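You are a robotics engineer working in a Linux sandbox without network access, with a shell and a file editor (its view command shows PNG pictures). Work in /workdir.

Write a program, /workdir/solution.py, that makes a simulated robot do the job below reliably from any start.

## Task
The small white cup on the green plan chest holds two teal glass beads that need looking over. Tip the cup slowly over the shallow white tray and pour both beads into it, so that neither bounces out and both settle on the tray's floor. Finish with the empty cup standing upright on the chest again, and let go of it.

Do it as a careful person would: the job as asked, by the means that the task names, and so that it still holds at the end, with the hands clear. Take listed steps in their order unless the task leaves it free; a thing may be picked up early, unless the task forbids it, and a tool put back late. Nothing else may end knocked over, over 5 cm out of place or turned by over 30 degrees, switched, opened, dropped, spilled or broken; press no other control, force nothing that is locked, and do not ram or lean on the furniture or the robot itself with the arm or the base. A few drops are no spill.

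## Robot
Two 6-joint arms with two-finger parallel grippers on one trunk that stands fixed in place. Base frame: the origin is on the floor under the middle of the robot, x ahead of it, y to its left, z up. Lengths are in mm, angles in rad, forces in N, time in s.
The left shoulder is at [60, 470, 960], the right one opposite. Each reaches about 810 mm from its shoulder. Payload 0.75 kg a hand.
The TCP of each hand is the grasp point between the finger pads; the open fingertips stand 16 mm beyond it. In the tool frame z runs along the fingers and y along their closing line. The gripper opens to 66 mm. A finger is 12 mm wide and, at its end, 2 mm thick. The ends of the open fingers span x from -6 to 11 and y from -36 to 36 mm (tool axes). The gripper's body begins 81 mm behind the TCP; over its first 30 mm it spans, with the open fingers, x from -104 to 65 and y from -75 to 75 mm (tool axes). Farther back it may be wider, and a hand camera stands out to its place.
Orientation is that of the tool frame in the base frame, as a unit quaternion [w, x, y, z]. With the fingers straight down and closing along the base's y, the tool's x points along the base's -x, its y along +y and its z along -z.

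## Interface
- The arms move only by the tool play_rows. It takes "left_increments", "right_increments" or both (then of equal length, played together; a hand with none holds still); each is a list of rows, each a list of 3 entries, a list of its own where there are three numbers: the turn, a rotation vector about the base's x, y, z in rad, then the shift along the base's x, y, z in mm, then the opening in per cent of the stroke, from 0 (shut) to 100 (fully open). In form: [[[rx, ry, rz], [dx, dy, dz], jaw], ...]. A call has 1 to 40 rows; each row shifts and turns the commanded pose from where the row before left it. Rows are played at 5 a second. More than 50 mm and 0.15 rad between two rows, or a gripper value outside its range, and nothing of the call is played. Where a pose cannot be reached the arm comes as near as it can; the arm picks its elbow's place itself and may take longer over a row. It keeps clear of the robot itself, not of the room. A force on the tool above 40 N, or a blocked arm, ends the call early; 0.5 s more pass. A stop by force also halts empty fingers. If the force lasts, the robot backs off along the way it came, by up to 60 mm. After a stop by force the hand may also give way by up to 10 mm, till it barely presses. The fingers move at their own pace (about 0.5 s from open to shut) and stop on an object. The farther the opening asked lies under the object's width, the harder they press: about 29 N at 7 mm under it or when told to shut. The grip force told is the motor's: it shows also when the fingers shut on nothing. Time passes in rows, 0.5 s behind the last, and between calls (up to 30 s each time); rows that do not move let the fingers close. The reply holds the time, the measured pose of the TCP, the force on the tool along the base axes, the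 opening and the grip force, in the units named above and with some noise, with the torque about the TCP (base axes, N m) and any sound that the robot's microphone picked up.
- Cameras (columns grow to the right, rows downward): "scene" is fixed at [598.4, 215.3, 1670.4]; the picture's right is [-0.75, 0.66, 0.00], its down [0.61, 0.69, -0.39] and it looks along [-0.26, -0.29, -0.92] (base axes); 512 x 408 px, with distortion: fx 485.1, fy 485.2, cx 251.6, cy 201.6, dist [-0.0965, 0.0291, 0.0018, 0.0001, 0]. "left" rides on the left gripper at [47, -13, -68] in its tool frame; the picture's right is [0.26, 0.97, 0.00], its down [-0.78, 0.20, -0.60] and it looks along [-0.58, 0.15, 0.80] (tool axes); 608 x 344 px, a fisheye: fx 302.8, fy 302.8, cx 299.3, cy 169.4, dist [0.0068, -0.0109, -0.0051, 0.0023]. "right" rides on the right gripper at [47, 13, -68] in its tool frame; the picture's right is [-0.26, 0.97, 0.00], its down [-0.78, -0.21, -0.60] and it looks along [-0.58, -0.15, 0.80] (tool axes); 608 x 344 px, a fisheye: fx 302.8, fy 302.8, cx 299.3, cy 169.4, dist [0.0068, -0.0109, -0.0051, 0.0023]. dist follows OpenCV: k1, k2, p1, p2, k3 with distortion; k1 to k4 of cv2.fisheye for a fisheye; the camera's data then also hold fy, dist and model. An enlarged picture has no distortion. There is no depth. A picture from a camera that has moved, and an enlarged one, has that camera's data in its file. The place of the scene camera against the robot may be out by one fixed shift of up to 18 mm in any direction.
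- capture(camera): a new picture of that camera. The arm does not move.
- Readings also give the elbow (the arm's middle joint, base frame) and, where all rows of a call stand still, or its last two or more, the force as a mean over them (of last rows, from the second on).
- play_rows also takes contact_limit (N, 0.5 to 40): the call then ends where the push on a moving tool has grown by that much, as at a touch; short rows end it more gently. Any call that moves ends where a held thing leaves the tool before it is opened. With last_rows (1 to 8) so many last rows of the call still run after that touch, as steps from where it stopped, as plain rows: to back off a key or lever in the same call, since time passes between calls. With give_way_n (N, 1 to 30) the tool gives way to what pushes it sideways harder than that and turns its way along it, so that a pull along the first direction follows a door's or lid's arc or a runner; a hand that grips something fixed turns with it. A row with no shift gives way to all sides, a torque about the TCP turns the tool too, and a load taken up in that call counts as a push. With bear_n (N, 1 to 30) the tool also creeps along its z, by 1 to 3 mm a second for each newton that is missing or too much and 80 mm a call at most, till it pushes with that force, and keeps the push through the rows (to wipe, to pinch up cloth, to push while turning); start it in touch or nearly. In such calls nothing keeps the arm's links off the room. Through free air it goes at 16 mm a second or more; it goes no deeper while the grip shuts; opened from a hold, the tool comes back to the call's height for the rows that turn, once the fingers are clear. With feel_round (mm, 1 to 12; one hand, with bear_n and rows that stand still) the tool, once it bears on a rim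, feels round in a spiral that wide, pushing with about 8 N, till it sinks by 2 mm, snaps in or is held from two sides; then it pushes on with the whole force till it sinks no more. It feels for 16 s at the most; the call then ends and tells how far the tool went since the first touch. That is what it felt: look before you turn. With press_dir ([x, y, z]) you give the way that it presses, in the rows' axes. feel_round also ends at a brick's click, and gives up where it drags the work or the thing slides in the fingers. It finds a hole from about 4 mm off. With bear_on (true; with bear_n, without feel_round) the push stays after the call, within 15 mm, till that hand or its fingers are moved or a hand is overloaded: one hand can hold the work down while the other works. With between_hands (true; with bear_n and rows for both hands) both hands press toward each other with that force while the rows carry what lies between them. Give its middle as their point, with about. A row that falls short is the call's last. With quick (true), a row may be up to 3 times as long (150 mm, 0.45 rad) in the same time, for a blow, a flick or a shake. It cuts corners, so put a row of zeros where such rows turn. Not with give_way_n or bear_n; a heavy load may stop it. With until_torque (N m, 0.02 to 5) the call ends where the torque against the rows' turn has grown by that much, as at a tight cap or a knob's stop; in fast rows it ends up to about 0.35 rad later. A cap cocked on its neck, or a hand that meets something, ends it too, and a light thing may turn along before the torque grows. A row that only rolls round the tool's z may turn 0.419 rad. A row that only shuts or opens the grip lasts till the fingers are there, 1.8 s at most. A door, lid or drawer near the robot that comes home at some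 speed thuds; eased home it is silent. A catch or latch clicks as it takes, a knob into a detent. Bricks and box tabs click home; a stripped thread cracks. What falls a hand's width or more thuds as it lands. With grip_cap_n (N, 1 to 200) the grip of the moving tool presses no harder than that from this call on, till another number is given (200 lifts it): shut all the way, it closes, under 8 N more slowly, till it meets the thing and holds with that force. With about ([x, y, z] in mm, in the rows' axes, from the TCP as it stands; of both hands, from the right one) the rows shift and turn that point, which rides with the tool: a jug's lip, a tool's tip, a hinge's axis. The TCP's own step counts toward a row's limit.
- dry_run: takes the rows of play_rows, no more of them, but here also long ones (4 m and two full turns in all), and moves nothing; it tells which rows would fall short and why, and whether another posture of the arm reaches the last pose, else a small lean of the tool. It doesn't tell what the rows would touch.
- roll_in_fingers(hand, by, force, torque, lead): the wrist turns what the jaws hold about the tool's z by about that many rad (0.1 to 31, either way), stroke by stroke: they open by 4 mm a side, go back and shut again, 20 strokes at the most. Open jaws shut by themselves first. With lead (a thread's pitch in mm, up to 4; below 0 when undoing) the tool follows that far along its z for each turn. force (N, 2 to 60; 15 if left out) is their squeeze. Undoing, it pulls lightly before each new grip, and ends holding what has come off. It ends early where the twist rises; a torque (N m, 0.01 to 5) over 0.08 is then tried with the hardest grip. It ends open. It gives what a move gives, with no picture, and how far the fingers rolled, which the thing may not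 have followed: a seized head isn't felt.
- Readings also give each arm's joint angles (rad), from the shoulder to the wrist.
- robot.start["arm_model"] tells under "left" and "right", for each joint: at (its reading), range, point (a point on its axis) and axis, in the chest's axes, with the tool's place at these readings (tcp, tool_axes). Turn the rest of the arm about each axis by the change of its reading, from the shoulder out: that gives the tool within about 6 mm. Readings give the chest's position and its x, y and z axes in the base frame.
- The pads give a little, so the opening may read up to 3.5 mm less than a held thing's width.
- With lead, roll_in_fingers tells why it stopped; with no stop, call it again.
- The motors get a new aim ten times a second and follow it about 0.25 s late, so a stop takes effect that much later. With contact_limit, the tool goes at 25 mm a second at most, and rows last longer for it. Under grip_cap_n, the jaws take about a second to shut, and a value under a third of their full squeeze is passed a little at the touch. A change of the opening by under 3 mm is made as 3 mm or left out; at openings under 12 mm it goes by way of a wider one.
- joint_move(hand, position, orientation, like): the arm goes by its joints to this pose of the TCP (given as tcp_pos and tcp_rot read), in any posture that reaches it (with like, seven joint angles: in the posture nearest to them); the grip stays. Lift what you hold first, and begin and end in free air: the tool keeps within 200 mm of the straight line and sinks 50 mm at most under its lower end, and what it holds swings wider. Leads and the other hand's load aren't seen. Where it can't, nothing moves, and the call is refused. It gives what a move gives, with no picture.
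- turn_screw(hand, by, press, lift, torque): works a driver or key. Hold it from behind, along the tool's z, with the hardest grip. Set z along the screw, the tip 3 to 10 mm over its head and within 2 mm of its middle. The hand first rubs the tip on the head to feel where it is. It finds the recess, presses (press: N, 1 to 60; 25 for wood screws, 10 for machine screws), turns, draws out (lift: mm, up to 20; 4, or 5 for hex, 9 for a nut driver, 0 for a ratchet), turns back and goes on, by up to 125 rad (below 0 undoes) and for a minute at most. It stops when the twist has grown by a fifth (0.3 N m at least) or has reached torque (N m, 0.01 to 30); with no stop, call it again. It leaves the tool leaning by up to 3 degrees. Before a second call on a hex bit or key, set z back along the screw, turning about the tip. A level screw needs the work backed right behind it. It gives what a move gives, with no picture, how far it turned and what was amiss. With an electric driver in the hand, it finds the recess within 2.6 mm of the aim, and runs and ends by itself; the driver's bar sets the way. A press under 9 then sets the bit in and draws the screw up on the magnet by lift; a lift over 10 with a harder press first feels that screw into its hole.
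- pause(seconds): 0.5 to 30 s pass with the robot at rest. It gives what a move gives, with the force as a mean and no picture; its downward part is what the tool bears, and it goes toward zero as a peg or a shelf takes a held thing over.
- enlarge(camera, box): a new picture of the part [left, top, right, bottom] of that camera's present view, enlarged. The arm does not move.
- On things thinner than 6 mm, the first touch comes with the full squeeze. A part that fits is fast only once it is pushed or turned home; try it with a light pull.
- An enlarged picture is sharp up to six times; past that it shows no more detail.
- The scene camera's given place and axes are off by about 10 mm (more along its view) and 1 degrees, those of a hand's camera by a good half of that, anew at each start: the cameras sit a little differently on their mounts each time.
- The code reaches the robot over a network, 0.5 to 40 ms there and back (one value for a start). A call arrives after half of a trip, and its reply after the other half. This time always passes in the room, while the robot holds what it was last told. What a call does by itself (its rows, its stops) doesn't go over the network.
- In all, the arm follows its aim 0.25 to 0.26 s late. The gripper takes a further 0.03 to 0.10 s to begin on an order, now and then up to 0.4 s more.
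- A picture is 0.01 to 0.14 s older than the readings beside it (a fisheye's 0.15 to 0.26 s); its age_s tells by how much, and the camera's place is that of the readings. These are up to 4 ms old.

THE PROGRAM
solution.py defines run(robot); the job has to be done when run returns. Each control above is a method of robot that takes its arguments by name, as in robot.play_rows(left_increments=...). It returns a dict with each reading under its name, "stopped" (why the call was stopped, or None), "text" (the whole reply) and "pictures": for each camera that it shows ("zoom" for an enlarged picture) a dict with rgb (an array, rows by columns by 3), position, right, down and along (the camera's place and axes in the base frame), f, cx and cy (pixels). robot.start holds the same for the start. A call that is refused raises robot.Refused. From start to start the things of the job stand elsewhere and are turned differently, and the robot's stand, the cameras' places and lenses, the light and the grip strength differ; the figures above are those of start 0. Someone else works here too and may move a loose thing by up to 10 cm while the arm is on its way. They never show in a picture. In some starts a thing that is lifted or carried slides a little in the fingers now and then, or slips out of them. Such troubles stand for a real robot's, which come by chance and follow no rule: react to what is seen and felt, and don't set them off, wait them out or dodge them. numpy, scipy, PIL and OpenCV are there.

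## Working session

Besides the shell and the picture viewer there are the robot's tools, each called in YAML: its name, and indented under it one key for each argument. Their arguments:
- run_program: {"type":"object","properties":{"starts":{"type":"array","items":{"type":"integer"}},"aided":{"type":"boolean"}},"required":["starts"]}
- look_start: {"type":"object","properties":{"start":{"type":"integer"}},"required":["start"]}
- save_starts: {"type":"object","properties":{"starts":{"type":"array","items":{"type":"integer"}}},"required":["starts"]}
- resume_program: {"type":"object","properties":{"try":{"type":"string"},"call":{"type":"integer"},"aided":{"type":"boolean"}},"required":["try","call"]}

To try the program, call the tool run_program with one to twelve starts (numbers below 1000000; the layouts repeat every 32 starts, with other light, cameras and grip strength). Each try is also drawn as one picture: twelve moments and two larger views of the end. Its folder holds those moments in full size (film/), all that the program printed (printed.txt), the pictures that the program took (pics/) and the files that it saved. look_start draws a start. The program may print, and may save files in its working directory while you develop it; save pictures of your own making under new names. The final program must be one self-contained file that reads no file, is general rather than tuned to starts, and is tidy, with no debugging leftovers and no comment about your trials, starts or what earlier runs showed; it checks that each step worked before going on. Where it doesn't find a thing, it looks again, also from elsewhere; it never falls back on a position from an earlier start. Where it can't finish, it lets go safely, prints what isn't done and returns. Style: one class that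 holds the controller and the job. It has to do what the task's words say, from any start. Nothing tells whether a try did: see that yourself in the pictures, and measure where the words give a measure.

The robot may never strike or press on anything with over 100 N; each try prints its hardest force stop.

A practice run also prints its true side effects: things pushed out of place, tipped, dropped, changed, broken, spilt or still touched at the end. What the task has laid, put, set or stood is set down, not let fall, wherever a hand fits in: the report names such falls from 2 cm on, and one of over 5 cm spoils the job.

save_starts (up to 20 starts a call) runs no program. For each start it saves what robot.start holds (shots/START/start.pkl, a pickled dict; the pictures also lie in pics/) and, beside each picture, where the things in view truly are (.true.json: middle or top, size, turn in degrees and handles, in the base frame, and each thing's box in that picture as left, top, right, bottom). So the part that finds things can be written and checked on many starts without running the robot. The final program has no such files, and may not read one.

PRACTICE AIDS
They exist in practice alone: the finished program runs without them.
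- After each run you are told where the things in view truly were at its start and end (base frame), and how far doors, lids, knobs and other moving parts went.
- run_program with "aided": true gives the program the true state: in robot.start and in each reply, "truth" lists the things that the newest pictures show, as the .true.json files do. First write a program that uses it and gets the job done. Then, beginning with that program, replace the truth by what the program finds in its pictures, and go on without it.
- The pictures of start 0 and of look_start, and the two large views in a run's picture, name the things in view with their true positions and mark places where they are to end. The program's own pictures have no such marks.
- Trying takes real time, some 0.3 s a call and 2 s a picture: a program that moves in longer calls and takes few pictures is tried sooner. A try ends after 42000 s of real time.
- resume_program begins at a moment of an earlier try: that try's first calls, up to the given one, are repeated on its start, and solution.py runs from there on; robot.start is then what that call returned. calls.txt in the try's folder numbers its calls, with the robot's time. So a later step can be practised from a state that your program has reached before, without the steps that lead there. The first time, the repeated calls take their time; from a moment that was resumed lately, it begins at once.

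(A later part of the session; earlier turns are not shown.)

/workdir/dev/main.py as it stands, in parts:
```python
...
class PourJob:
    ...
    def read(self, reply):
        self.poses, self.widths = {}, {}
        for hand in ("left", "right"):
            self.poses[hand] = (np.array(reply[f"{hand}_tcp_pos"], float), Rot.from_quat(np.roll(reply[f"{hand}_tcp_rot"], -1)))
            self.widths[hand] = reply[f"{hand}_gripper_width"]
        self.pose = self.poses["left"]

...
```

```bash
cd /workdir && cp dev/main.py solution.py && python -m pyflakes solution.py 2>&1 | head; python - <<'E'
import re,ast
s=open('/workdir/solution.py').read()
t=ast.parse(s)
names=set()
for n in ast.walk(t):
    if isinstance(n,(ast.FunctionDef,)): names.add(n.name)
for n in t.body:
    if isinstance(n,ast.Assign):
        for x in ast.walk(n):
            if isinstance(x,ast.Name) and isinstance(x.ctx,ast.Store): names.add(x.id)
for n in sorted(names):
    if len(re.findall(r'\b'+n+r'\b',s))<2: print('unused',n)
print(max(len(l) for l in s.splitlines()))
E
```

```text
python3.13: No module named pyflakes
unused LEVEL
unused __init__
134
```

run_program:
  starts: [224,245,254,228,236,210,215,219,231,239,241,249]

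```text
start 224: the program ran to its end; ended at 92 s after 65 calls; force stops 0; side effects: none; picture: runs/022_start224/film.png
truly, at the start (base frame, mm): glazed cup middle [629.0, 35.0, 808.0], turned 45.0 degrees; developing tray middle [503.0, -88.0, 801.0], turned -134.0 degrees; barrel bead middle [623.0, 29.0, 787.0], turned 45.0 degrees; light box power switch middle [439.0, -283.0, 789.0], turned to -0.0 degrees (shut 0.0, open 50.0)
truly, at the end (base frame, mm): glazed cup middle [631.0, 36.0, 808.0], turned 60.0 degrees; developing tray middle [503.0, -88.0, 801.0], turned -134.0 degrees; barrel bead middle [468.0, -114.0, 785.0], turned -37.0 degrees; barrel bead middle [507.0, -48.0, 785.0], turned 57.0 degrees; light box power switch middle [439.0, -283.0, 789.0], turned to -0.0 degrees (shut 0.0, open 50.0); record player speed dial middle [806.0, 64.0, 857.0], turned to 0.0 degrees (shut 0.0, open 60.0); plan chest prints drawer middle [743.0, -8.0, 702.0], slid to 0.0 (shut 0.0, open 403.0); tracing sheet middle [608.0, -297.0, 812.0], turned 45.0 degrees; light box middle [608.0, -297.0, 793.0], turned -135.0 degrees
truly, parts that move: light box power switch turns from 0 (shut) to 50 (open) degrees: -0 at the start, -0 to -0 on the way, -0 at the end; record player speed dial turns from 0 (shut) to 60 (open) degrees: 0 at the start, 0 to 0 on the way, 0 at the end; plan chest prints drawer slides from 0 (shut) to 403 (open) mm: 0 at the start, 0 to 0 on the way, 0 at the end; plan chest postcards drawer slides from 0 (shut) to 403 (open) mm: 0 at the start, 0 to 0 on the way, 0 at the end; record player cue lever turns from 0 (shut) to 50 (open) degrees: 0 at the start, 0 to 0 on the way, 0 at the end; record player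 tone arm turns from 0 (shut) to 32 (open) degrees: 0 at the start, 0 to 0 on the way, 0 at the end; plan chest paintings drawer slides from 0 (shut) to 403 (open) mm: 0 at the start, 0 to 0 on the way, 0 at the end; record player platter turns from 0 (shut) to 360 (open) degrees: 0 at the start, 0 to 0 on the way, 0 at the end
Done: both beads lie in the tray and the cup stands on the chest.

start 245: the program ran to its end; ended at 120 s after 92 calls; force stops 0; side effects: none; picture: runs/022_start245/film.png
truly, at the start (base frame, mm): glazed cup middle [629.0, 35.0, 808.0], turned 45.0 degrees; developing tray middle [462.0, -96.0, 801.0], turned 38.0 degrees; barrel bead middle [636.0, 42.0, 787.0], turned 45.0 degrees; barrel bead middle [623.0, 29.0, 787.0], turned 45.0 degrees; light box power switch middle [439.0, -283.0, 789.0], turned to -0.0 degrees (shut 0.0, open 50.0)
truly, at the end (base frame, mm): glazed cup middle [654.0, 25.0, 808.0], turned 85.0 degrees; developing tray middle [462.0, -96.0, 801.0], turned 38.0 degrees; barrel bead middle [373.0, -127.0, 787.0], turned -36.0 degrees; barrel bead middle [442.0, -96.0, 787.0], turned 92.0 degrees; light box power switch middle [439.0, -283.0, 789.0], turned to -0.0 degrees (shut 0.0, open 50.0); record player speed dial middle [806.0, 63.0, 857.0], turned to 0.0 degrees (shut 0.0, open 60.0); plan chest prints drawer middle [743.0, -8.0, 702.0], slid to 0.0 (shut 0.0, open 403.0); tracing sheet middle [608.0, -297.0, 812.0], turned 45.0 degrees; light box middle [608.0, -297.0, 793.0], turned -135.0 degrees
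truly, parts that move: light box power switch turns from 0 (shut) to 50 (open) degrees: -0 at the start, -0 to -0 on the way, -0 at the end; record player speed dial turns from 0 (shut) to 60 (open) degrees: 0 at the start, 0 to 0 on the way, 0 at the end; plan chest prints drawer slides from 0 (shut) to 403 (open) mm: 0 at the start, 0 to 0 on the way, 0 at the end; plan chest postcards drawer slides from 0 (shut) to 403 (open) mm: 0 at the start, 0 to 0 on the way, 0 at the end; record player cue lever turns from 0 (shut) to 50 (open) degrees: 0 at the start, 0 to 0 on the way, 0 at the end; record player tone arm turns from 0 (shut) to 32 (open) degrees: 0 at the start, 0 to 0 on the way, 0 at the end; plan chest paintings drawer slides from 0 (shut) to 403 (open) mm: 0 at the start, 0 to 0 on the way, 0 at the end; record player platter turns from 0 (shut) to 360 (open) degrees: 0 at the start, 0 to 0 on the way, 0 at the end
Setback: stopped in row 8 (left hand): the held thing left the tool; the commanded pose is now the measured one
Done: both beads lie in the tray and the cup stands on the chest.

start 254: the program ran to its end; ended at 93 s after 59 calls; force stops 0; side effects: none; picture: runs/022_start254/film.png
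truly, at the start (base frame, mm): glazed cup middle [629.0, 35.0, 808.0], turned 45.0 degrees; developing tray middle [468.0, -102.0, 801.0], turned -145.0 degrees; barrel bead middle [636.0, 42.0, 787.0], turned 45.0 degrees; barrel bead middle [623.0, 29.0, 787.0], turned 45.0 degrees; light box power switch middle [439.0, -283.0, 789.0], turned to -0.0 degrees (shut 0.0, open 50.0)
truly, at the end (base frame, mm): glazed cup middle [631.0, 34.0, 808.0], turned 44.0 degrees; developing tray middle [468.0, -102.0, 801.0], turned -145.0 degrees; barrel bead middle [569.0, -120.0, 787.0], turned 40.0 degrees; barrel bead middle [508.0, -97.0, 785.0], turned -169.0 degrees; light box power switch middle [439.0, -283.0, 789.0], turned to -0.0 degrees (shut 0.0, open 50.0); record player speed dial middle [806.0, 63.0, 857.0], turned to 0.0 degrees (shut 0.0, open 60.0); tracing sheet middle [608.0, -297.0, 812.0], turned 45.0 degrees; plan chest prints drawer middle [743.0, -8.0, 702.0], slid to 0.0 (shut 0.0, open 403.0); light box middle [608.0, -297.0, 793.0], turned -135.0 degrees
truly, parts that move: light box power switch turns from 0 (shut) to 50 (open) degrees: -0 at the start, -0 to -0 on the way, -0 at the end; record player speed dial turns from 0 (shut) to 60 (open) degrees: 0 at the start, 0 to 0 on the way, 0 at the end; plan chest prints drawer slides from 0 (shut) to 403 (open) mm: 0 at the start, 0 to 0 on the way, 0 at the end; plan chest postcards drawer slides from 0 (shut) to 403 (open) mm: 0 at the start, 0 to 0 on the way, 0 at the end; record player cue lever turns from 0 (shut) to 50 (open) degrees: 0 at the start, 0 to 0 on the way, 0 at the end; record player tone arm turns from 0 (shut) to 32 (open) degrees: 0 at the start, 0 to 0 on the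 way, 0 at the end; plan chest paintings drawer slides from 0 (shut) to 403 (open) mm: 0 at the start, 0 to 0 on the way, 0 at the end; record player platter turns from 0 (shut) to 360 (open) degrees: 0 at the start, 0 to 0 on the way, 0 at the end
Done: both beads lie in the tray and the cup stands on the chest.

start 228: the program ran to its end; ended at 93 s after 65 calls; force stops 0; side effects: none; picture: runs/022_start228/film.png
truly, at the start (base frame, mm): glazed cup middle [665.0, 141.0, 808.0], turned 45.0 degrees; developing tray middle [499.0, 1.0, 801.0], turned 36.0 degrees; barrel bead middle [658.0, 135.0, 787.0], turned 45.0 degrees; light box power switch middle [474.0, -177.0, 789.0], turned to -0.0 degrees (shut 0.0, open 50.0)
truly, at the end (base frame, mm): glazed cup middle [675.0, 136.0, 808.0], turned 57.0 degrees; developing tray middle [498.0, 1.0, 801.0], turned 36.0 degrees; barrel bead middle [481.0, -24.0, 785.0], turned -78.0 degrees; barrel bead middle [427.0, 35.0, 787.0], turned -93.0 degrees; light box power switch middle [474.0, -177.0, 789.0], turned to -0.0 degrees (shut 0.0, open 50.0); record player speed dial middle [841.0, 170.0, 857.0], turned to 0.0 degrees (shut 0.0, open 60.0); plan chest prints drawer middle [778.0, 98.0, 702.0], slid to 0.0 (shut 0.0, open 403.0); tracing sheet middle [643.0, -191.0, 812.0], turned 45.0 degrees; light box middle [643.0, -191.0, 793.0], turned -135.0 degrees
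truly, parts that move: light box power switch turns from 0 (shut) to 50 (open) degrees: -0 at the start, -0 to -0 on the way, -0 at the end; record player speed dial turns from 0 (shut) to 60 (open) degrees: 0 at the start, 0 to 0 on the way, 0 at the end; plan chest prints drawer slides from 0 (shut) to 403 (open) mm: 0 at the start, 0 to 0 on the way, 0 at the end; plan chest postcards drawer slides from 0 (shut) to 403 (open) mm: 0 at the start, 0 to 0 on the way, 0 at the end; record player cue lever turns from 0 (shut) to 50 (open) degrees: 0 at the start, 0 to 0 on the way, 0 at the end; record player tone arm turns from 0 (shut) to 32 (open) degrees: 0 at the start, 0 to 0 on the way, 0 at the end; plan chest paintings drawer slides from 0 (shut) to 403 (open) mm: 0 at the start, 0 to 0 on the way, 0 at the end; record player platter turns from 0 (shut) to 360 (open) degrees: 0 at the start, 0 to 0 on the way, 0 at the end
Done: both beads lie in the tray and the cup stands on the chest.

start 236: the program ran to its end; ended at 98 s after 63 calls; force stops 0; side effects: none; picture: runs/022_start236/film.png
truly, at the start (base frame, mm): glazed cup middle [665.0, 141.0, 808.0], turned 45.0 degrees; developing tray middle [482.0, 1.0, 801.0], turned 49.0 degrees; barrel bead middle [658.0, 135.0, 787.0], turned 45.0 degrees; light box power switch middle [474.0, -177.0, 789.0], turned to -0.0 degrees (shut 0.0, open 50.0)
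truly, at the end (base frame, mm): glazed cup middle [667.0, 141.0, 808.0], turned 50.0 degrees; developing tray middle [482.0, 1.0, 801.0], turned 49.0 degrees; barrel bead middle [416.0, -54.0, 787.0], turned 111.0 degrees; barrel bead middle [416.0, 23.0, 785.0], turned -141.0 degrees; light box power switch middle [474.0, -177.0, 789.0], turned to -0.0 degrees (shut 0.0, open 50.0); record player speed dial middle [841.0, 170.0, 857.0], turned to 0.0 degrees (shut 0.0, open 60.0); plan chest prints drawer middle [778.0, 98.0, 702.0], slid to 0.0 (shut 0.0, open 403.0); tracing sheet middle [643.0, -191.0, 812.0], turned 45.0 degrees
truly, parts that move: light box power switch turns from 0 (shut) to 50 (open) degrees: -0 at the start, -0 to -0 on the way, -0 at the end; record player speed dial turns from 0 (shut) to 60 (open) degrees: 0 at the start, 0 to 0 on the way, 0 at the end; plan chest prints drawer slides from 0 (shut) to 403 (open) mm: 0 at the start, 0 to 0 on the way, 0 at the end; plan chest postcards drawer slides from 0 (shut) to 403 (open) mm: 0 at the start, 0 to 0 on the way, 0 at the end; record player cue lever turns from 0 (shut) to 50 (open) degrees: 0 at the start, 0 to 0 on the way, 0 at the end; record player tone arm turns from 0 (shut) to 32 (open) degrees: 0 at the start, 0 to 0 on the way, 0 at the end; plan chest paintings drawer slides from 0 (shut) to 403 (open) mm: 0 at the start, 0 to 0 on the way, 0 at the end; record player platter turns from 0 (shut) to 360 (open) degrees: 0 at the start, 0 to 0 on the way, 0 at the end
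Done: both beads lie in the tray and the cup stands on the chest.

start 210: the program ran to its end; ended at 91 s after 59 calls; force stops 0; side effects: none; picture: runs/022_start210/film.png
truly, at the start (base frame, mm): glazed cup middle [629.0, 106.0, 808.0], turned 45.0 degrees; developing tray middle [456.0, -43.0, 801.0], turned -141.0 degrees; barrel bead middle [623.0, 100.0, 787.0], turned 45.0 degrees; light box power switch middle [439.0, -213.0, 789.0], turned to -0.0 degrees (shut 0.0, open 50.0); tracing sheet middle [608.0, -226.0, 812.0], turned 45.0 degrees
truly, at the end (base frame, mm): glazed cup middle [635.0, 111.0, 808.0], turned 53.0 degrees; developing tray middle [456.0, -43.0, 801.0], turned -141.0 degrees; barrel bead middle [404.0, -45.0, 787.0], turned 11.0 degrees; barrel bead middle [442.0, -126.0, 785.0], turned -104.0 degrees; light box power switch middle [439.0, -213.0, 789.0], turned to -0.0 degrees (shut 0.0, open 50.0); record player speed dial middle [806.0, 134.0, 857.0], turned to 0.0 degrees (shut 0.0, open 60.0); tracing sheet middle [608.0, -226.0, 812.0], turned 45.0 degrees; plan chest prints drawer middle [743.0, 63.0, 702.0], slid to 0.0 (shut 0.0, open 403.0); light box middle [608.0, -226.0, 793.0], turned -135.0 degrees
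truly, parts that move: light box power switch turns from 0 (shut) to 50 (open) degrees: -0 at the start, -0 to -0 on the way, -0 at the end; record player speed dial turns from 0 (shut) to 60 (open) degrees: 0 at the start, 0 to 0 on the way, 0 at the end; plan chest prints drawer slides from 0 (shut) to 403 (open) mm: 0 at the start, 0 to 0 on the way, 0 at the end; plan chest postcards drawer slides from 0 (shut) to 403 (open) mm: 0 at the start, 0 to 0 on the way, 0 at the end; record player cue lever turns from 0 (shut) to 50 (open) degrees: 0 at the start, 0 to 0 on the way, 0 at the end; record player tone arm turns from 0 (shut) to 32 (open) degrees: 0 at the start, 0 to 0 on the way, 0 at the end; plan chest paintings drawer slides from 0 (shut) to 403 (open) mm: 0 at the start, 0 to 0 on the way, 0 at the end; record player platter turns from 0 (shut) to 360 (open) degrees: 0 at the start, 0 to 0 on the way, 0 at the end
Done: both beads lie in the tray and the cup stands on the chest.

start 215: the program ran to its end; ended at 106 s after 67 calls; force stops 0; side effects: none; picture: runs/022_start215/film.png
truly, at the start (base frame, mm): glazed cup middle [629.0, 106.0, 808.0], turned 45.0 degrees; developing tray middle [477.0, -23.0, 801.0], turned 41.0 degrees; barrel bead middle [623.0, 100.0, 787.0], turned 45.0 degrees; light box power switch middle [439.0, -213.0, 789.0], turned to -0.0 degrees (shut 0.0, open 50.0)
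truly, at the end (base frame, mm): glazed cup middle [632.0, 107.0, 808.0], turned 47.0 degrees; developing tray middle [477.0, -23.0, 801.0], turned 41.0 degrees; barrel bead middle [420.0, 17.0, 787.0], turned -39.0 degrees; barrel bead middle [562.0, 4.0, 787.0], turned -112.0 degrees; record player speed dial middle [806.0, 134.0, 857.0], turned to 0.0 degrees (shut 0.0, open 60.0); light box power switch middle [439.0, -213.0, 789.0], turned to -0.0 degrees (shut 0.0, open 50.0); plan chest prints drawer middle [743.0, 63.0, 702.0], slid to 0.0 (shut 0.0, open 403.0); tracing sheet middle [608.0, -226.0, 812.0], turned 45.0 degrees
truly, parts that move: light box power switch turns from 0 (shut) to 50 (open) degrees: -0 at the start, -0 to -0 on the way, -0 at the end; record player speed dial turns from 0 (shut) to 60 (open) degrees: 0 at the start, 0 to 0 on the way, 0 at the end; plan chest prints drawer slides from 0 (shut) to 403 (open) mm: 0 at the start, 0 to 0 on the way, 0 at the end; plan chest postcards drawer slides from 0 (shut) to 403 (open) mm: 0 at the start, 0 to 0 on the way, 0 at the end; record player cue lever turns from 0 (shut) to 50 (open) degrees: 0 at the start, 0 to 0 on the way, 0 at the end; record player tone arm turns from 0 (shut) to 32 (open) degrees: 0 at the start, 0 to 0 on the way, 0 at the end; plan chest paintings drawer slides from 0 (shut) to 403 (open) mm: 0 at the start, 0 to 0 on the way, 0 at the end; record player platter turns from 0 (shut) to 360 (open) degrees: 0 at the start, 0 to 0 on the way, 0 at the end
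Done: both beads lie in the tray and the cup stands on the chest.

start 219: the program ran to its end; ended at 95 s after 68 calls; force stops 0; side effects: none; picture: runs/022_start219/film.png
truly, at the start (base frame, mm): glazed cup middle [629.0, 106.0, 808.0], turned 45.0 degrees; developing tray middle [445.0, -56.0, 801.0], turned -143.0 degrees; barrel bead middle [623.0, 100.0, 787.0], turned 45.0 degrees; light box power switch middle [439.0, -213.0, 789.0], turned to -0.0 degrees (shut 0.0, open 50.0)
truly, at the end (base frame, mm): glazed cup middle [632.0, 103.0, 808.0], turned 45.0 degrees; developing tray middle [445.0, -56.0, 801.0], turned -143.0 degrees; barrel bead middle [333.0, -70.0, 787.0], turned 56.0 degrees; barrel bead middle [405.0, -23.0, 785.0], turned 94.0 degrees; light box power switch middle [439.0, -213.0, 789.0], turned to -0.0 degrees (shut 0.0, open 50.0); tracing sheet middle [608.0, -226.0, 812.0], turned 45.0 degrees; light box middle [608.0, -226.0, 793.0], turned -135.0 degrees
truly, parts that move: light box power switch turns from 0 (shut) to 50 (open) degrees: -0 at the start, -0 to -0 on the way, -0 at the end; record player speed dial turns from 0 (shut) to 60 (open) degrees: 0 at the start, 0 to 0 on the way, 0 at the end; plan chest prints drawer slides from 0 (shut) to 403 (open) mm: 0 at the start, 0 to 0 on the way, 0 at the end; plan chest postcards drawer slides from 0 (shut) to 403 (open) mm: 0 at the start, 0 to 0 on the way, 0 at the end; record player cue lever turns from 0 (shut) to 50 (open) degrees: 0 at the start, 0 to 0 on the way, 0 at the end; record player tone arm turns from 0 (shut) to 32 (open) degrees: 0 at the start, 0 to 0 on the way, 0 at the end; plan chest paintings drawer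 slides from 0 (shut) to 403 (open) mm: 0 at the start, 0 to 0 on the way, 0 at the end; record player platter turns from 0 (shut) to 360 (open) degrees: 0 at the start, 0 to 0 on the way, 0 at the end
Done: both beads lie in the tray and the cup stands on the chest.

start 231: the program ran to its end; ended at 134 s after 101 calls; force stops 0; side effects: none; picture: runs/022_start231/film.png
truly, at the start (base frame, mm): glazed cup middle [629.0, 106.0, 808.0], turned 45.0 degrees; developing tray middle [441.0, -55.0, 801.0], turned -127.0 degrees; barrel bead middle [623.0, 100.0, 787.0], turned 45.0 degrees; light box power switch middle [439.0, -213.0, 789.0], turned to -0.0 degrees (shut 0.0, open 50.0)
truly, at the end (base frame, mm): glazed cup middle [630.0, 107.0, 808.0], turned 56.0 degrees; developing tray middle [441.0, -55.0, 801.0], turned -127.0 degrees; barrel bead middle [401.0, -22.0, 785.0], turned -24.0 degrees; barrel bead middle [529.0, -2.0, 787.0], turned -46.0 degrees; light box power switch middle [439.0, -213.0, 789.0], turned to -0.0 degrees (shut 0.0, open 50.0); record player speed dial middle [806.0, 134.0, 857.0], turned to 0.0 degrees (shut 0.0, open 60.0); plan chest prints drawer middle [743.0, 63.0, 702.0], slid to 0.0 (shut 0.0, open 403.0); tracing sheet middle [608.0, -226.0, 812.0], turned 45.0 degrees; light box middle [608.0, -226.0, 793.0], turned -135.0 degrees
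truly, parts that move: light box power switch turns from 0 (shut) to 50 (open) degrees: -0 at the start, -0 to -0 on the way, -0 at the end; record player speed dial turns from 0 (shut) to 60 (open) degrees: 0 at the start, 0 to 0 on the way, 0 at the end; plan chest prints drawer slides from 0 (shut) to 403 (open) mm: 0 at the start, 0 to 0 on the way, 0 at the end; plan chest postcards drawer slides from 0 (shut) to 403 (open) mm: 0 at the start, 0 to 0 on the way, 0 at the end; record player cue lever turns from 0 (shut) to 50 (open) degrees: 0 at the start, 0 to 0 on the way, 0 at the end; record player tone arm turns from 0 (shut) to 32 (open) degrees: 0 at the start, 0 to 0 on the way, 0 at the end; plan chest paintings drawer slides from 0 (shut) to 403 (open) mm: 0 at the start, 0 to 0 on the way, 0 at the end; record player platter turns from 0 (shut) to 360 (open) degrees: 0 at the start, 0 to 0 on the way, 0 at the end
Setback: the cup has slid in the fingers
Done: both beads lie in the tray and the cup stands on the chest.

start 239: the program ran to its end; ended at 95 s after 60 calls; force stops 0; side effects: none; picture: runs/022_start239/film.png
truly, at the start (base frame, mm): glazed cup middle [629.0, 106.0, 808.0], turned 45.0 degrees; developing tray middle [443.0, -55.0, 801.0], turned -127.0 degrees; barrel bead middle [623.0, 100.0, 787.0], turned 45.0 degrees; light box power switch middle [439.0, -213.0, 789.0], turned to -0.0 degrees (shut 0.0, open 50.0)
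truly, at the end (base frame, mm): glazed cup middle [644.0, 106.0, 808.0], turned 49.0 degrees; developing tray middle [443.0, -55.0, 801.0], turned -127.0 degrees; barrel bead middle [395.0, -38.0, 785.0], turned -26.0 degrees; barrel bead middle [428.0, 32.0, 785.0], turned -176.0 degrees; light box power switch middle [439.0, -213.0, 789.0], turned to -0.0 degrees (shut 0.0, open 50.0); record player speed dial middle [806.0, 134.0, 857.0], turned to 0.0 degrees (shut 0.0, open 60.0); plan chest prints drawer middle [743.0, 63.0, 702.0], slid to 0.0 (shut 0.0, open 403.0); tracing sheet middle [608.0, -226.0, 812.0], turned 45.0 degrees; light box middle [608.0, -226.0, 793.0], turned -135.0 degrees
truly, parts that move: light box power switch turns from 0 (shut) to 50 (open) degrees: -0 at the start, -0 to -0 on the way, -0 at the end; record player speed dial turns from 0 (shut) to 60 (open) degrees: 0 at the start, 0 to 0 on the way, 0 at the end; plan chest prints drawer slides from 0 (shut) to 403 (open) mm: 0 at the start, 0 to 0 on the way, 0 at the end; plan chest postcards drawer slides from 0 (shut) to 403 (open) mm: 0 at the start, 0 to 0 on the way, 0 at the end; record player cue lever turns from 0 (shut) to 50 (open) degrees: 0 at the start, 0 to 0 on the way, 0 at the end; record player tone arm turns from 0 (shut) to 32 (open) degrees: 0 at the start, 0 to 0 on the way, 0 at the end; plan chest paintings drawer slides from 0 (shut) to 403 (open) mm: 0 at the start, 0 to 0 on the way, 0 at the end; record player platter turns from 0 (shut) to 360 (open) degrees: 0 at the start, 0 to 0 on the way, 0 at the end
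Done: both beads lie in the tray and the cup stands on the chest.

start 241: the program ran to its end; ended at 90 s after 64 calls; force stops 0; side effects: none; picture: runs/022_start241/film.png
truly, at the start (base frame, mm): glazed cup middle [629.0, 106.0, 808.0], turned 45.0 degrees; developing tray middle [494.0, 11.0, 801.0], turned 50.0 degrees; barrel bead middle [636.0, 112.0, 787.0], turned 45.0 degrees; barrel bead middle [623.0, 100.0, 787.0], turned 45.0 degrees; light box power switch middle [439.0, -213.0, 789.0], turned to -0.0 degrees (shut 0.0, open 50.0)
truly, at the end (base frame, mm): glazed cup middle [630.0, 103.0, 808.0], turned 51.0 degrees; developing tray middle [494.0, 11.0, 801.0], turned 50.0 degrees; barrel bead middle [385.0, -10.0, 785.0], turned 60.0 degrees; barrel bead middle [450.0, 8.0, 787.0], turned 145.0 degrees; light box power switch middle [439.0, -213.0, 789.0], turned to -0.0 degrees (shut 0.0, open 50.0); record player speed dial middle [806.0, 134.0, 857.0], turned to 0.0 degrees (shut 0.0, open 60.0); tracing sheet middle [608.0, -226.0, 812.0], turned 45.0 degrees; plan chest prints drawer middle [743.0, 63.0, 702.0], slid to 0.0 (shut 0.0, open 403.0); light box middle [608.0, -226.0, 793.0], turned -135.0 degrees
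truly, parts that move: light box power switch turns from 0 (shut) to 50 (open) degrees: -0 at the start, -0 to -0 on the way, -0 at the end; record player speed dial turns from 0 (shut) to 60 (open) degrees: 0 at the start, 0 to 0 on the way, 0 at the end; plan chest prints drawer slides from 0 (shut) to 403 (open) mm: 0 at the start, 0 to 0 on the way, 0 at the end; plan chest postcards drawer slides from 0 (shut) to 403 (open) mm: 0 at the start, 0 to 0 on the way, 0 at the end; record player cue lever turns from 0 (shut) to 50 (open) degrees: 0 at the start, 0 to 0 on the way, 0 at the end; record player tone arm turns from 0 (shut) to 32 (open) degrees: 0 at the start, 0 to 0 on the way, 0 at the end; plan chest paintings drawer slides from 0 (shut) to 403 (open) mm: 0 at the start, 0 to 0 on the way, 0 at the end; record player platter turns from 0 (shut) to 360 (open) degrees: 0 at the start, 0 to 0 on the way, 0 at the end
Done: both beads lie in the tray and the cup stands on the chest.

start 249: the program ran to its end; ended at 157 s after 123 calls; force stops 0; side effects: none; picture: runs/022_start249/film.png
truly, at the start (base frame, mm): glazed cup middle [629.0, 106.0, 808.0], turned 45.0 degrees; developing tray middle [488.0, 10.0, 801.0], turned -136.0 degrees; light box power switch middle [439.0, -213.0, 789.0], turned to -0.0 degrees (shut 0.0, open 50.0)
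truly, at the end (base frame, mm): glazed cup middle [639.0, 109.0, 808.0], turned 114.0 degrees; developing tray middle [488.0, 10.0, 801.0], turned -136.0 degrees; barrel bead middle [495.0, 52.0, 787.0], turned -157.0 degrees; barrel bead middle [463.0, 43.0, 787.0], turned 170.0 degrees; light box power switch middle [439.0, -213.0, 789.0], turned to -0.0 degrees (shut 0.0, open 50.0); record player speed dial middle [806.0, 134.0, 857.0], turned to 0.0 degrees (shut 0.0, open 60.0); tracing sheet middle [608.0, -226.0, 812.0], turned 45.0 degrees; plan chest prints drawer middle [743.0, 63.0, 702.0], slid to 0.0 (shut 0.0, open 403.0); light box middle [608.0, -226.0, 793.0], turned -135.0 degrees
truly, parts that move: light box power switch turns from 0 (shut) to 50 (open) degrees: -0 at the start, -0 to -0 on the way, -0 at the end; record player speed dial turns from 0 (shut) to 60 (open) degrees: 0 at the start, 0 to 0 on the way, 0 at the end; plan chest prints drawer slides from 0 (shut) to 403 (open) mm: 0 at the start, 0 to 0 on the way, 0 at the end; plan chest postcards drawer slides from 0 (shut) to 403 (open) mm: 0 at the start, 0 to 0 on the way, 0 at the end; record player cue lever turns from 0 (shut) to 50 (open) degrees: 0 at the start, 0 to 0 on the way, 0 at the end; record player tone arm turns from 0 (shut) to 32 (open) degrees: 0 at the start, 0 to 0 on the way, 0 at the end; record player platter turns from 0 (shut) to 360 (open) degrees: 0 at the start, 0 to 0 on the way, 0 at the end; plan chest paintings drawer slides from 0 (shut) to 403 (open) mm: 0 at the start, 0 to 0 on the way, 0 at the end
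Setback: stopped in row 6 (left hand): the held thing left the tool; the commanded pose is now the measured one
Setback: stopped in row 6 (left hand): the held thing left the tool; the commanded pose is now the measured one
Done: both beads lie in the tray and the cup stands on the chest.
```

```bash
cd /workdir && cat > dev/inside.py <<'E'
import sys,re,numpy as np
# usage: paste "start tx ty yaw b1x b1y b1z b2x b2y b2z" lines
for l in sys.stdin:
    v=list(map(float,l.split()))
    if not v: continue
    s,tx,ty,yaw=v[:4]; c,n=np.cos(np.radians(yaw)),np.sin(np.radians(yaw)); out=[]
    for b in (v[4:7],v[7:10]):
        d=np.array([b[0]-tx,b[1]-ty]); out.append((round(c*d[0]+n*d[1]),round(-n*d[0]+c*d[1]),int(b[2])))
    print(int(s),out,all(abs(a)<107 and abs(b)<82 and z<790 for a,b,z in out))
E
python dev/inside.py <<'E'
224 503 -88 -134 468 -114 785 507 -48 785
245 462 -96 38 373 -127 787 442 -96 787
254 468 -102 -145 569 -120 787 508 -97 785
228 498 1 36 481 -24 785 427 35 787
236 482 1 49 416 -54 787 416 23 785
210 456 -43 -141 404 -45 787 442 -126 785
215 477 -23 41 420 17 787 562 4 787
219 445 -56 -143 333 -70 787 405 -23 785
231 441 -55 -127 401 -22 785 529 -2 787
239 443 -55 -127 395 -38 785 428 32 785
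241 494 11 50 385 -10 785 450 8 787
249 488 10 -136 495 52 787 463 43 787
E
ls runs/022_start249; cat runs/022_start249/calls.txt | cut -c1-170 | sed -n 1,75p
```

```text
224 [(43, -7, 785), (-32, -25, 785)] True
245 [(-89, 30, 787), (-16, 12, 787)] True
254 [(-72, 73, 787), (-36, 19, 785)] True
228 [(-28, -10, 785), (-37, 69, 787)] True
236 [(-85, 14, 787), (-27, 64, 785)] True
210 [(42, -31, 787), (63, 56, 785)] True
215 [(-17, 68, 787), (82, -35, 787)] True
219 [(98, -56, 787), (12, -50, 785)] True
231 [(-2, -52, 785), (-95, 38, 787)] True
239 [(15, -49, 785), (-60, -64, 785)] True
241 [(-86, 70, 785), (-31, 32, 787)] True
249 [(-34, -25, 787), (-5, -41, 787)] True
calls.txt
film
film.png
pics
printed.txt
solution.py
1 0.0 s capture
2 0.3 s enlarge
3 0.9 s capture
4 3.1 s enlarge
5 6.7 s play_rows
6 10.8 s play_rows
7 10.8 s capture
8 12.9 s capture
9 13.0 s enlarge
10 13.6 s capture
11 13.6 s enlarge
12 14.3 s capture
13 14.3 s enlarge
14 17.7 s play_rows
15 17.7 s capture
16 17.7 s enlarge
17 19.5 s capture
18 19.5 s enlarge
19 21.2 s play_rows
20 21.2 s capture
21 21.2 s enlarge
22 24.6 s play_rows
23 26.3 s play_rows
24 27.2 s play_rows
25 29.1 s play_rows
26 31.0 s play_rows
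27 31.0 s capture
28 31.0 s enlarge
29 34.8 s play_rows
30 36.3 s play_rows
31 37.6 s play_rows
32 39.9 s play_rows
33 39.9 s capture
34 40.0 s enlarge
35 40.5 s capture
36 42.5 s enlarge
37 44.0 s play_rows
38 44.0 s capture
39 44.0 s enlarge
40 44.0 s capture
41 44.1 s enlarge
42 44.1 s capture
43 44.1 s enlarge
44 47.6 s play_rows
45 47.6 s capture
46 47.6 s enlarge
47 48.7 s capture
48 48.7 s enlarge
49 50.2 s play_rows
50 50.2 s capture
51 50.3 s enlarge
52 52.8 s play_rows
53 54.5 s play_rows
54 55.4 s play_rows
55 57.3 s play_rows
56 59.2 s play_rows
57 61.3 s play_rows
58 61.3 s capture
59 61.3 s enlarge
60 64.0 s play_rows
61 66.1 s play_rows
62 67.6 s play_rows
63 69.5 s play_rows
64 71.6 s play_rows
65 71.6 s capture
66 71.8 s enlarge
67 72.3 s capture
68 73.8 s enlarge
69 75.5 s play_rows
70 75.5 s capture
71 75.6 s enlarge
72 76.0 s capture
73 76.0 s enlarge
74 76.5 s capture
75 76.5 s enlarge
```

View /workdir/runs/022_start249/film.png

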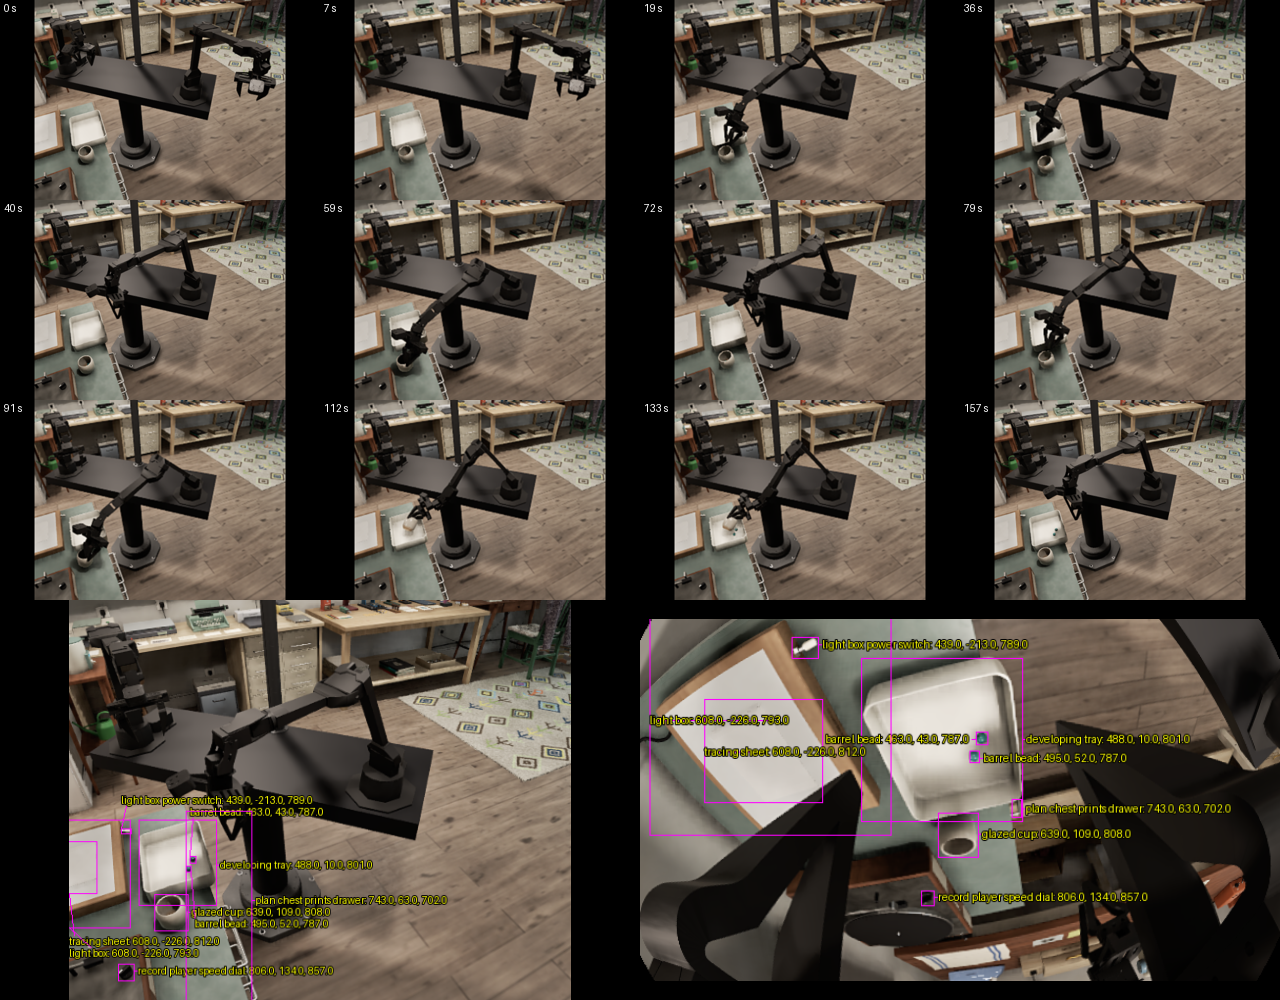

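```bash
cd /workdir && cat dev/debug.py; grep -n -B14 -A3 "astride" runs/021_start143/out.txt | cut -c1-220 | head -60; cat dev/sum.py dev/grip.py
```

```text
import pickle, io, contextlib, traceback, sys, time
np.set_printoptions(precision=1, suppress=True, linewidth=160)
LOG = []
def small(c): return {k: v for k, v in c.items() if k not in ('tones', 'slopes')} | ({'mask': np.isnan(c['tones'][..., 0])} if 'tones' in c else {})
def caller():
    f = sys._getframe(2); n = []
    while f and f.f_code.co_name != 'run': n.append(f.f_code.co_name); f = f.f_back
    return '<'.join(x for x in n if x not in ('find', 'track', 'play', 'attempt', 'work', 'register', 'find_tray', 'inspect'))
class Dbg(PourJob):
    def read(s, r):
        super().read(r); s.reply = r
        for l in r['text'].split('\n'):
            if l.startswith('heard'): print('   ', l)
        if r['stopped']: print('   STOP', r['stopped'], r['left_force'], r['left_joint angles'])
    def move(s, *g, **k):
        super().move(*g, **k); g = g[-1]
        print('  mv t%.0f' % s.reply['clock'], caller(), g[0].round(), 'err', s.pose[0] - g[0], 'F %.0f' % np.linalg.norm(s.reply['left_force']), 'w', s.widths['left'], 'q', np.degrees(joints_for(s.pose))[2:].round())
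    def close_up(s, camera, *a):
        s.zoom = super().close_up(camera, *a); s.zcam = camera; return s.zoom
    def picture(s, camera):
        r = s.robot.capture(camera=camera); s.raw = r['pictures'][camera]
        if 'truth' in r: s.truth = r['truth']
        if 'truth' in r and sys._getframe(1).f_code.co_name in ('wait', 'register', 'count_beads'): print('     truth', [(t['name'][:4], t['centre'], t['tilt']) for t in r['truth'] if t['name'] in ('glazed cup', 'barrel bead', 'developing tray')]) if camera != 'left' else 0
        return s.raw
    def track(s, camera, cam, body, guesses, *a):
        q, p = super().track(camera, cam, body, guesses, *a); name = 'tray' if body is TRAY else 'cup'
        print('#%d' % len(LOG), caller(), camera, name, 'q %.2f' % q, p[0].round(), 'd', p[0] - guesses[0][0], 'ang %.1f' % np.degrees(swing(p[1].apply(Z), guesses[0][1].apply(Z)).magnitude()))
        LOG.append(dict(tag=caller(), camera=camera, body=name, c=small(s.zoom), raw=s.raw, fit=p, q=q, guesses=guesses, args=a, pose=s.pose, held=s.held, truth=getattr(s, 'truth', None), tray=s.tray)); return q, p
    def choose_pinch(s):
        p = super().choose_pinch(); z = p[1].apply(Z); print('pinch az %.0f slant %.0f' % (np.degrees(azimuth_of(z) - azimuth_of(s.cup[0] - SHOULDER)), np.degrees(np.arccos(-z[2] / np.cos(CUP_LEAN)))), 'overlap %.0f' % shortfall(s.tray, s.cup[0] + placed(p, hand_points(36)), 8)); return p
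    def wait(s, rows, jaw=None):
        if 'truth' in s.robot.start and jaw is not None: s.picture('scene')
        super().wait(rows, jaw)
        if 'truth' in s.robot.start and (jaw is not None or rows == 6): print('wait', jaw, 'w', s.widths['left']); s.picture('scene')
    def attempt(s, step):
        print('>', step.__name__); return super().attempt(step)
    def calibrate(s): super().calibrate(); print('cal %.2f' % s.eye_quality, s.eye_error)
    def register(s, cup, e):
        old = s.tray; t = super().register(cup, e); print('reg', s.tray[0].round(), 'd', s.tray[0] - old[0], 'yaw %.0f' % np.degrees(s.tray[1].as_rotvec()[2])); return t
    def check_hold(s):
        old = s.held; super().check_hold(); p = chain(s.pose, s.held); q = fit(s.zoom, [CUP], p, 1, 0.01)[0]
        print('#%d' % len(LOG), 'check_hold<' + caller(), 'left', 'cup', 'q %.2f' % q, 'kept' if old is s.held else ''); print('held', s.held[0], 57.3 * s.held[1].apply(Z))
        LOG.append(dict(tag='check_hold<' + caller(), camera='left', body='cup', c=small(s.zoom), raw=s.raw, fit=p, q=q, pose=s.pose, held=s.held, truth=getattr(s, 'truth', None), tray=s.tray))
    def count_beads(s, camera):
        n = super().count_beads(camera); print('#%d beads' % len(LOG), camera, n); LOG.append(dict(tag='beads', camera=camera, c=small(s.zoom), n=n, tray=s.tray_in.get(camera))); return n
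def run(robot):
    buf = io.StringIO()
    with contextlib.redirect_stdout(buf):
        try: Dbg(robot).run()
        except Exception: print(traceback.format_exc())
    open('out.txt', 'w').write(buf.getvalue()); pickle.dump(LOG, open('log.pkl', 'wb'))
68-     truth [('glaz', [636.0, 105.0, 809.0], 3), ('deve', [443.0, -55.0, 801.0], 0)]
69-  mv t73 let_go<set_down<cycle [624. 136. 891.] err [0.8 1.2 1.4] F 25 w 34.6 q [ 62. -27.  40.  26.]
70-#16 see_cup<set_down<cycle left cup q 0.81 [637. 111. 838.] d [-3.8 -0.1 -0.7] ang 1.3
71-  mv t75 cycle [623. 135. 906.] err [1.  0.6 1.8] F 7 w 34.6 q [ 61. -26.  42.  25.]
72-CYC start (38, 23)
73-pinch az 4 slant 38 overlap 0
74-  mv t76 pick_up<cycle [629. 134. 892.] err [-1.3 -1.4 -2.5] F 6 w 34.6 q [ 63. -20.  37.  15.]
75-#17 see_cup<pick_up<cycle left cup q 0.81 [637. 111. 837.] d [ 0.5 -0.6 -1.2] ang 0.4
76-pinch az 4 slant 38 overlap 0
77-  mv t79 pick_up<cycle [632. 135. 877.] err [ 0.2  0.3 -0.3] F 7 w 34.6 q [ 63. -21.  35.  16.]
78-#18 see_cup<pick_up<cycle left cup q 0.67 [638. 111. 838.] d [1.1 0.4 0.7] ang 0.7
79-  mv t82 pick_up<cycle [650. 131. 853.] err [-0.2 -0.9  1.1] F 25 w 34.6 q [ 57. -21.  34.  15.]
80-  mv t84 pick_up<cycle [657. 132. 832.] err [ 2.  -0.1  5.4] F 21 w 34.6 q [ 55. -21.  33.  15.]
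81-  mv t85 pick_up<cycle [657. 132. 832.] err [ 1.6 -0.4  4.9] F 9 w 34.2 q [ 55. -21.  33.  16.]
82:CYC fail 38 the fingers did not get astride the wall z 837
83-> recover
84-     truth [('glaz', [637.0, 106.0, 808.0], 1), ('deve', [443.0, -55.0, 801.0], 0)]
85-wait 52.0 w 34.2
--
264-     truth [('glaz', [651.0, 102.0, 809.0], 2), ('deve', [443.0, -55.0, 801.0], 0)]
265-  mv t260 let_go<set_down<cycle [637. 136. 888.] err [0.8 0.3 1. ] F 26 w 34.2 q [ 68. -39.  29.  39.]
266-#63 see_cup<set_down<cycle left cup q 0.76 [653. 110. 837.] d [-3.4  0.4 -3.5] ang 0.5
267-  mv t262 cycle [634. 135. 903.] err [ 0.1 -1.3  1.7] F 22 w 34.2 q [ 68. -38.  30.  39.]
268-CYC start (38, 23)
269-pinch az 4 slant 38 overlap 0
270-  mv t263 pick_up<cycle [646. 133. 891.] err [ 1.7 -0.1  3.9] F 27 w 34.2 q [ 54. -17.  41.  11.]
271-#64 see_cup<pick_up<cycle left cup q 0.84 [652. 107. 839.] d [-0.8 -3.3  1.3] ang 0.3
272-pinch az 4 slant 38 overlap 0
273-  mv t266 pick_up<cycle [648. 132. 878.] err [ 0.1 -1.2 -2.6] F 6 w 34.2 q [ 54. -16.  40.  11.]
274-#65 see_cup<pick_up<cycle left cup q 0.67 [652. 107. 838.] d [ 0.7  0.7 -0.9] ang 2.1
275-  mv t269 pick_up<cycle [664. 128. 854.] err [1.8 2.8 1. ] F 24 w 34.2 q [ 49. -19.  39.  13.]
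276-  mv t271 pick_up<cycle [671. 129. 833.] err [-0.2 -1.3  5.9] F 22 w 34.2 q [ 48. -19.  37.  13.]
277-  mv t272 pick_up<cycle [671. 129. 833.] err [ 1.1 -1.6  5.1] F 27 w 33.9 q [ 47. -19.  37.  13.]
278:CYC fail 38 the fingers did not get astride the wall z 838
279-> recover
280-     truth [('glaz', [652.0, 103.0, 808.0], 0), ('deve', [443.0, -55.0, 801.0], 0)]
281-wait 52.0 w 33.9
import sys,glob,re
for f in sorted(glob.glob('/workdir/runs/%s_start*/out.txt'%sys.argv[1])):
    L=open(f).read().split('\n'); o=[]; F=0; E=0
    for l in L:
        m=re.match(r'#(\d+) (\S*) (\w+) (\w+) q (\S+)',l)
        if m: o.append('%s:%s%s%s'%(m[1],m[3][0],m[4][0].upper(),m[5][1:] if m[5][0]=='0' else '1'))
        elif re.match(r'#\d+ beads',l): w=l.split(); o.append('%s:B%s=%s'%(w[0][1:],w[2][0],w[3]))
        elif l.startswith('cal'): o.append('cal'+l[4:8])
        elif l.startswith('pinch'): w=l.split(); o.append('(%s,%s,%s)'%(w[2],w[4],w[6]))
        elif l.startswith('  mv'): F=max(F,int(re.search(r' F (\d+)',l)[1]))
        elif re.search('heard|STOP|Setback|Done|Not done|Error',l): o.append('['+l.strip()[:70 if 'Done' not in l else 4]+']')
    print(f.split('start')[1].split('/')[0],'F',F,*o)
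import sys,glob,re,pickle,numpy as np
np.set_printoptions(precision=1,suppress=True)
for r in sys.argv[1:]:
  for f in sorted(glob.glob('/workdir/runs/%s_start*/out.txt'%r)):
    o=[]
    for l in open(f):
        if l.startswith('pinch'): p=l.split()[4]
        if l.startswith('wait 0'): o.append('| s%s w%s'%(p,l.split()[3]))
        m=re.search(r' w (\S+) q',l)
        if m: w=m[1]
        if l.startswith('held'):
            v=np.array(re.findall(r'-?\d+\.\d*',l),float); a=v[3:]/57.3; o.append('(w%s s%.0f d%.0f)'%(w,np.degrees(np.arctan2(-a[0],-a[2])),-(np.array([8.6,0,16])-v[:3])@a))
    L=pickle.load(open(f.replace('out.txt','log.pkl'),'rb')); t=[d['fit'][0] for d in L if d.get('body')=='tray' and d['camera']=='right' and d['q']>.6]
    t=[x for x in t if np.linalg.norm(x-t[0])<15] if t else [np.zeros(3)]
    print(f.split('start')[1].split('/')[0],*o,'tray',t[-1]-t[0])
```

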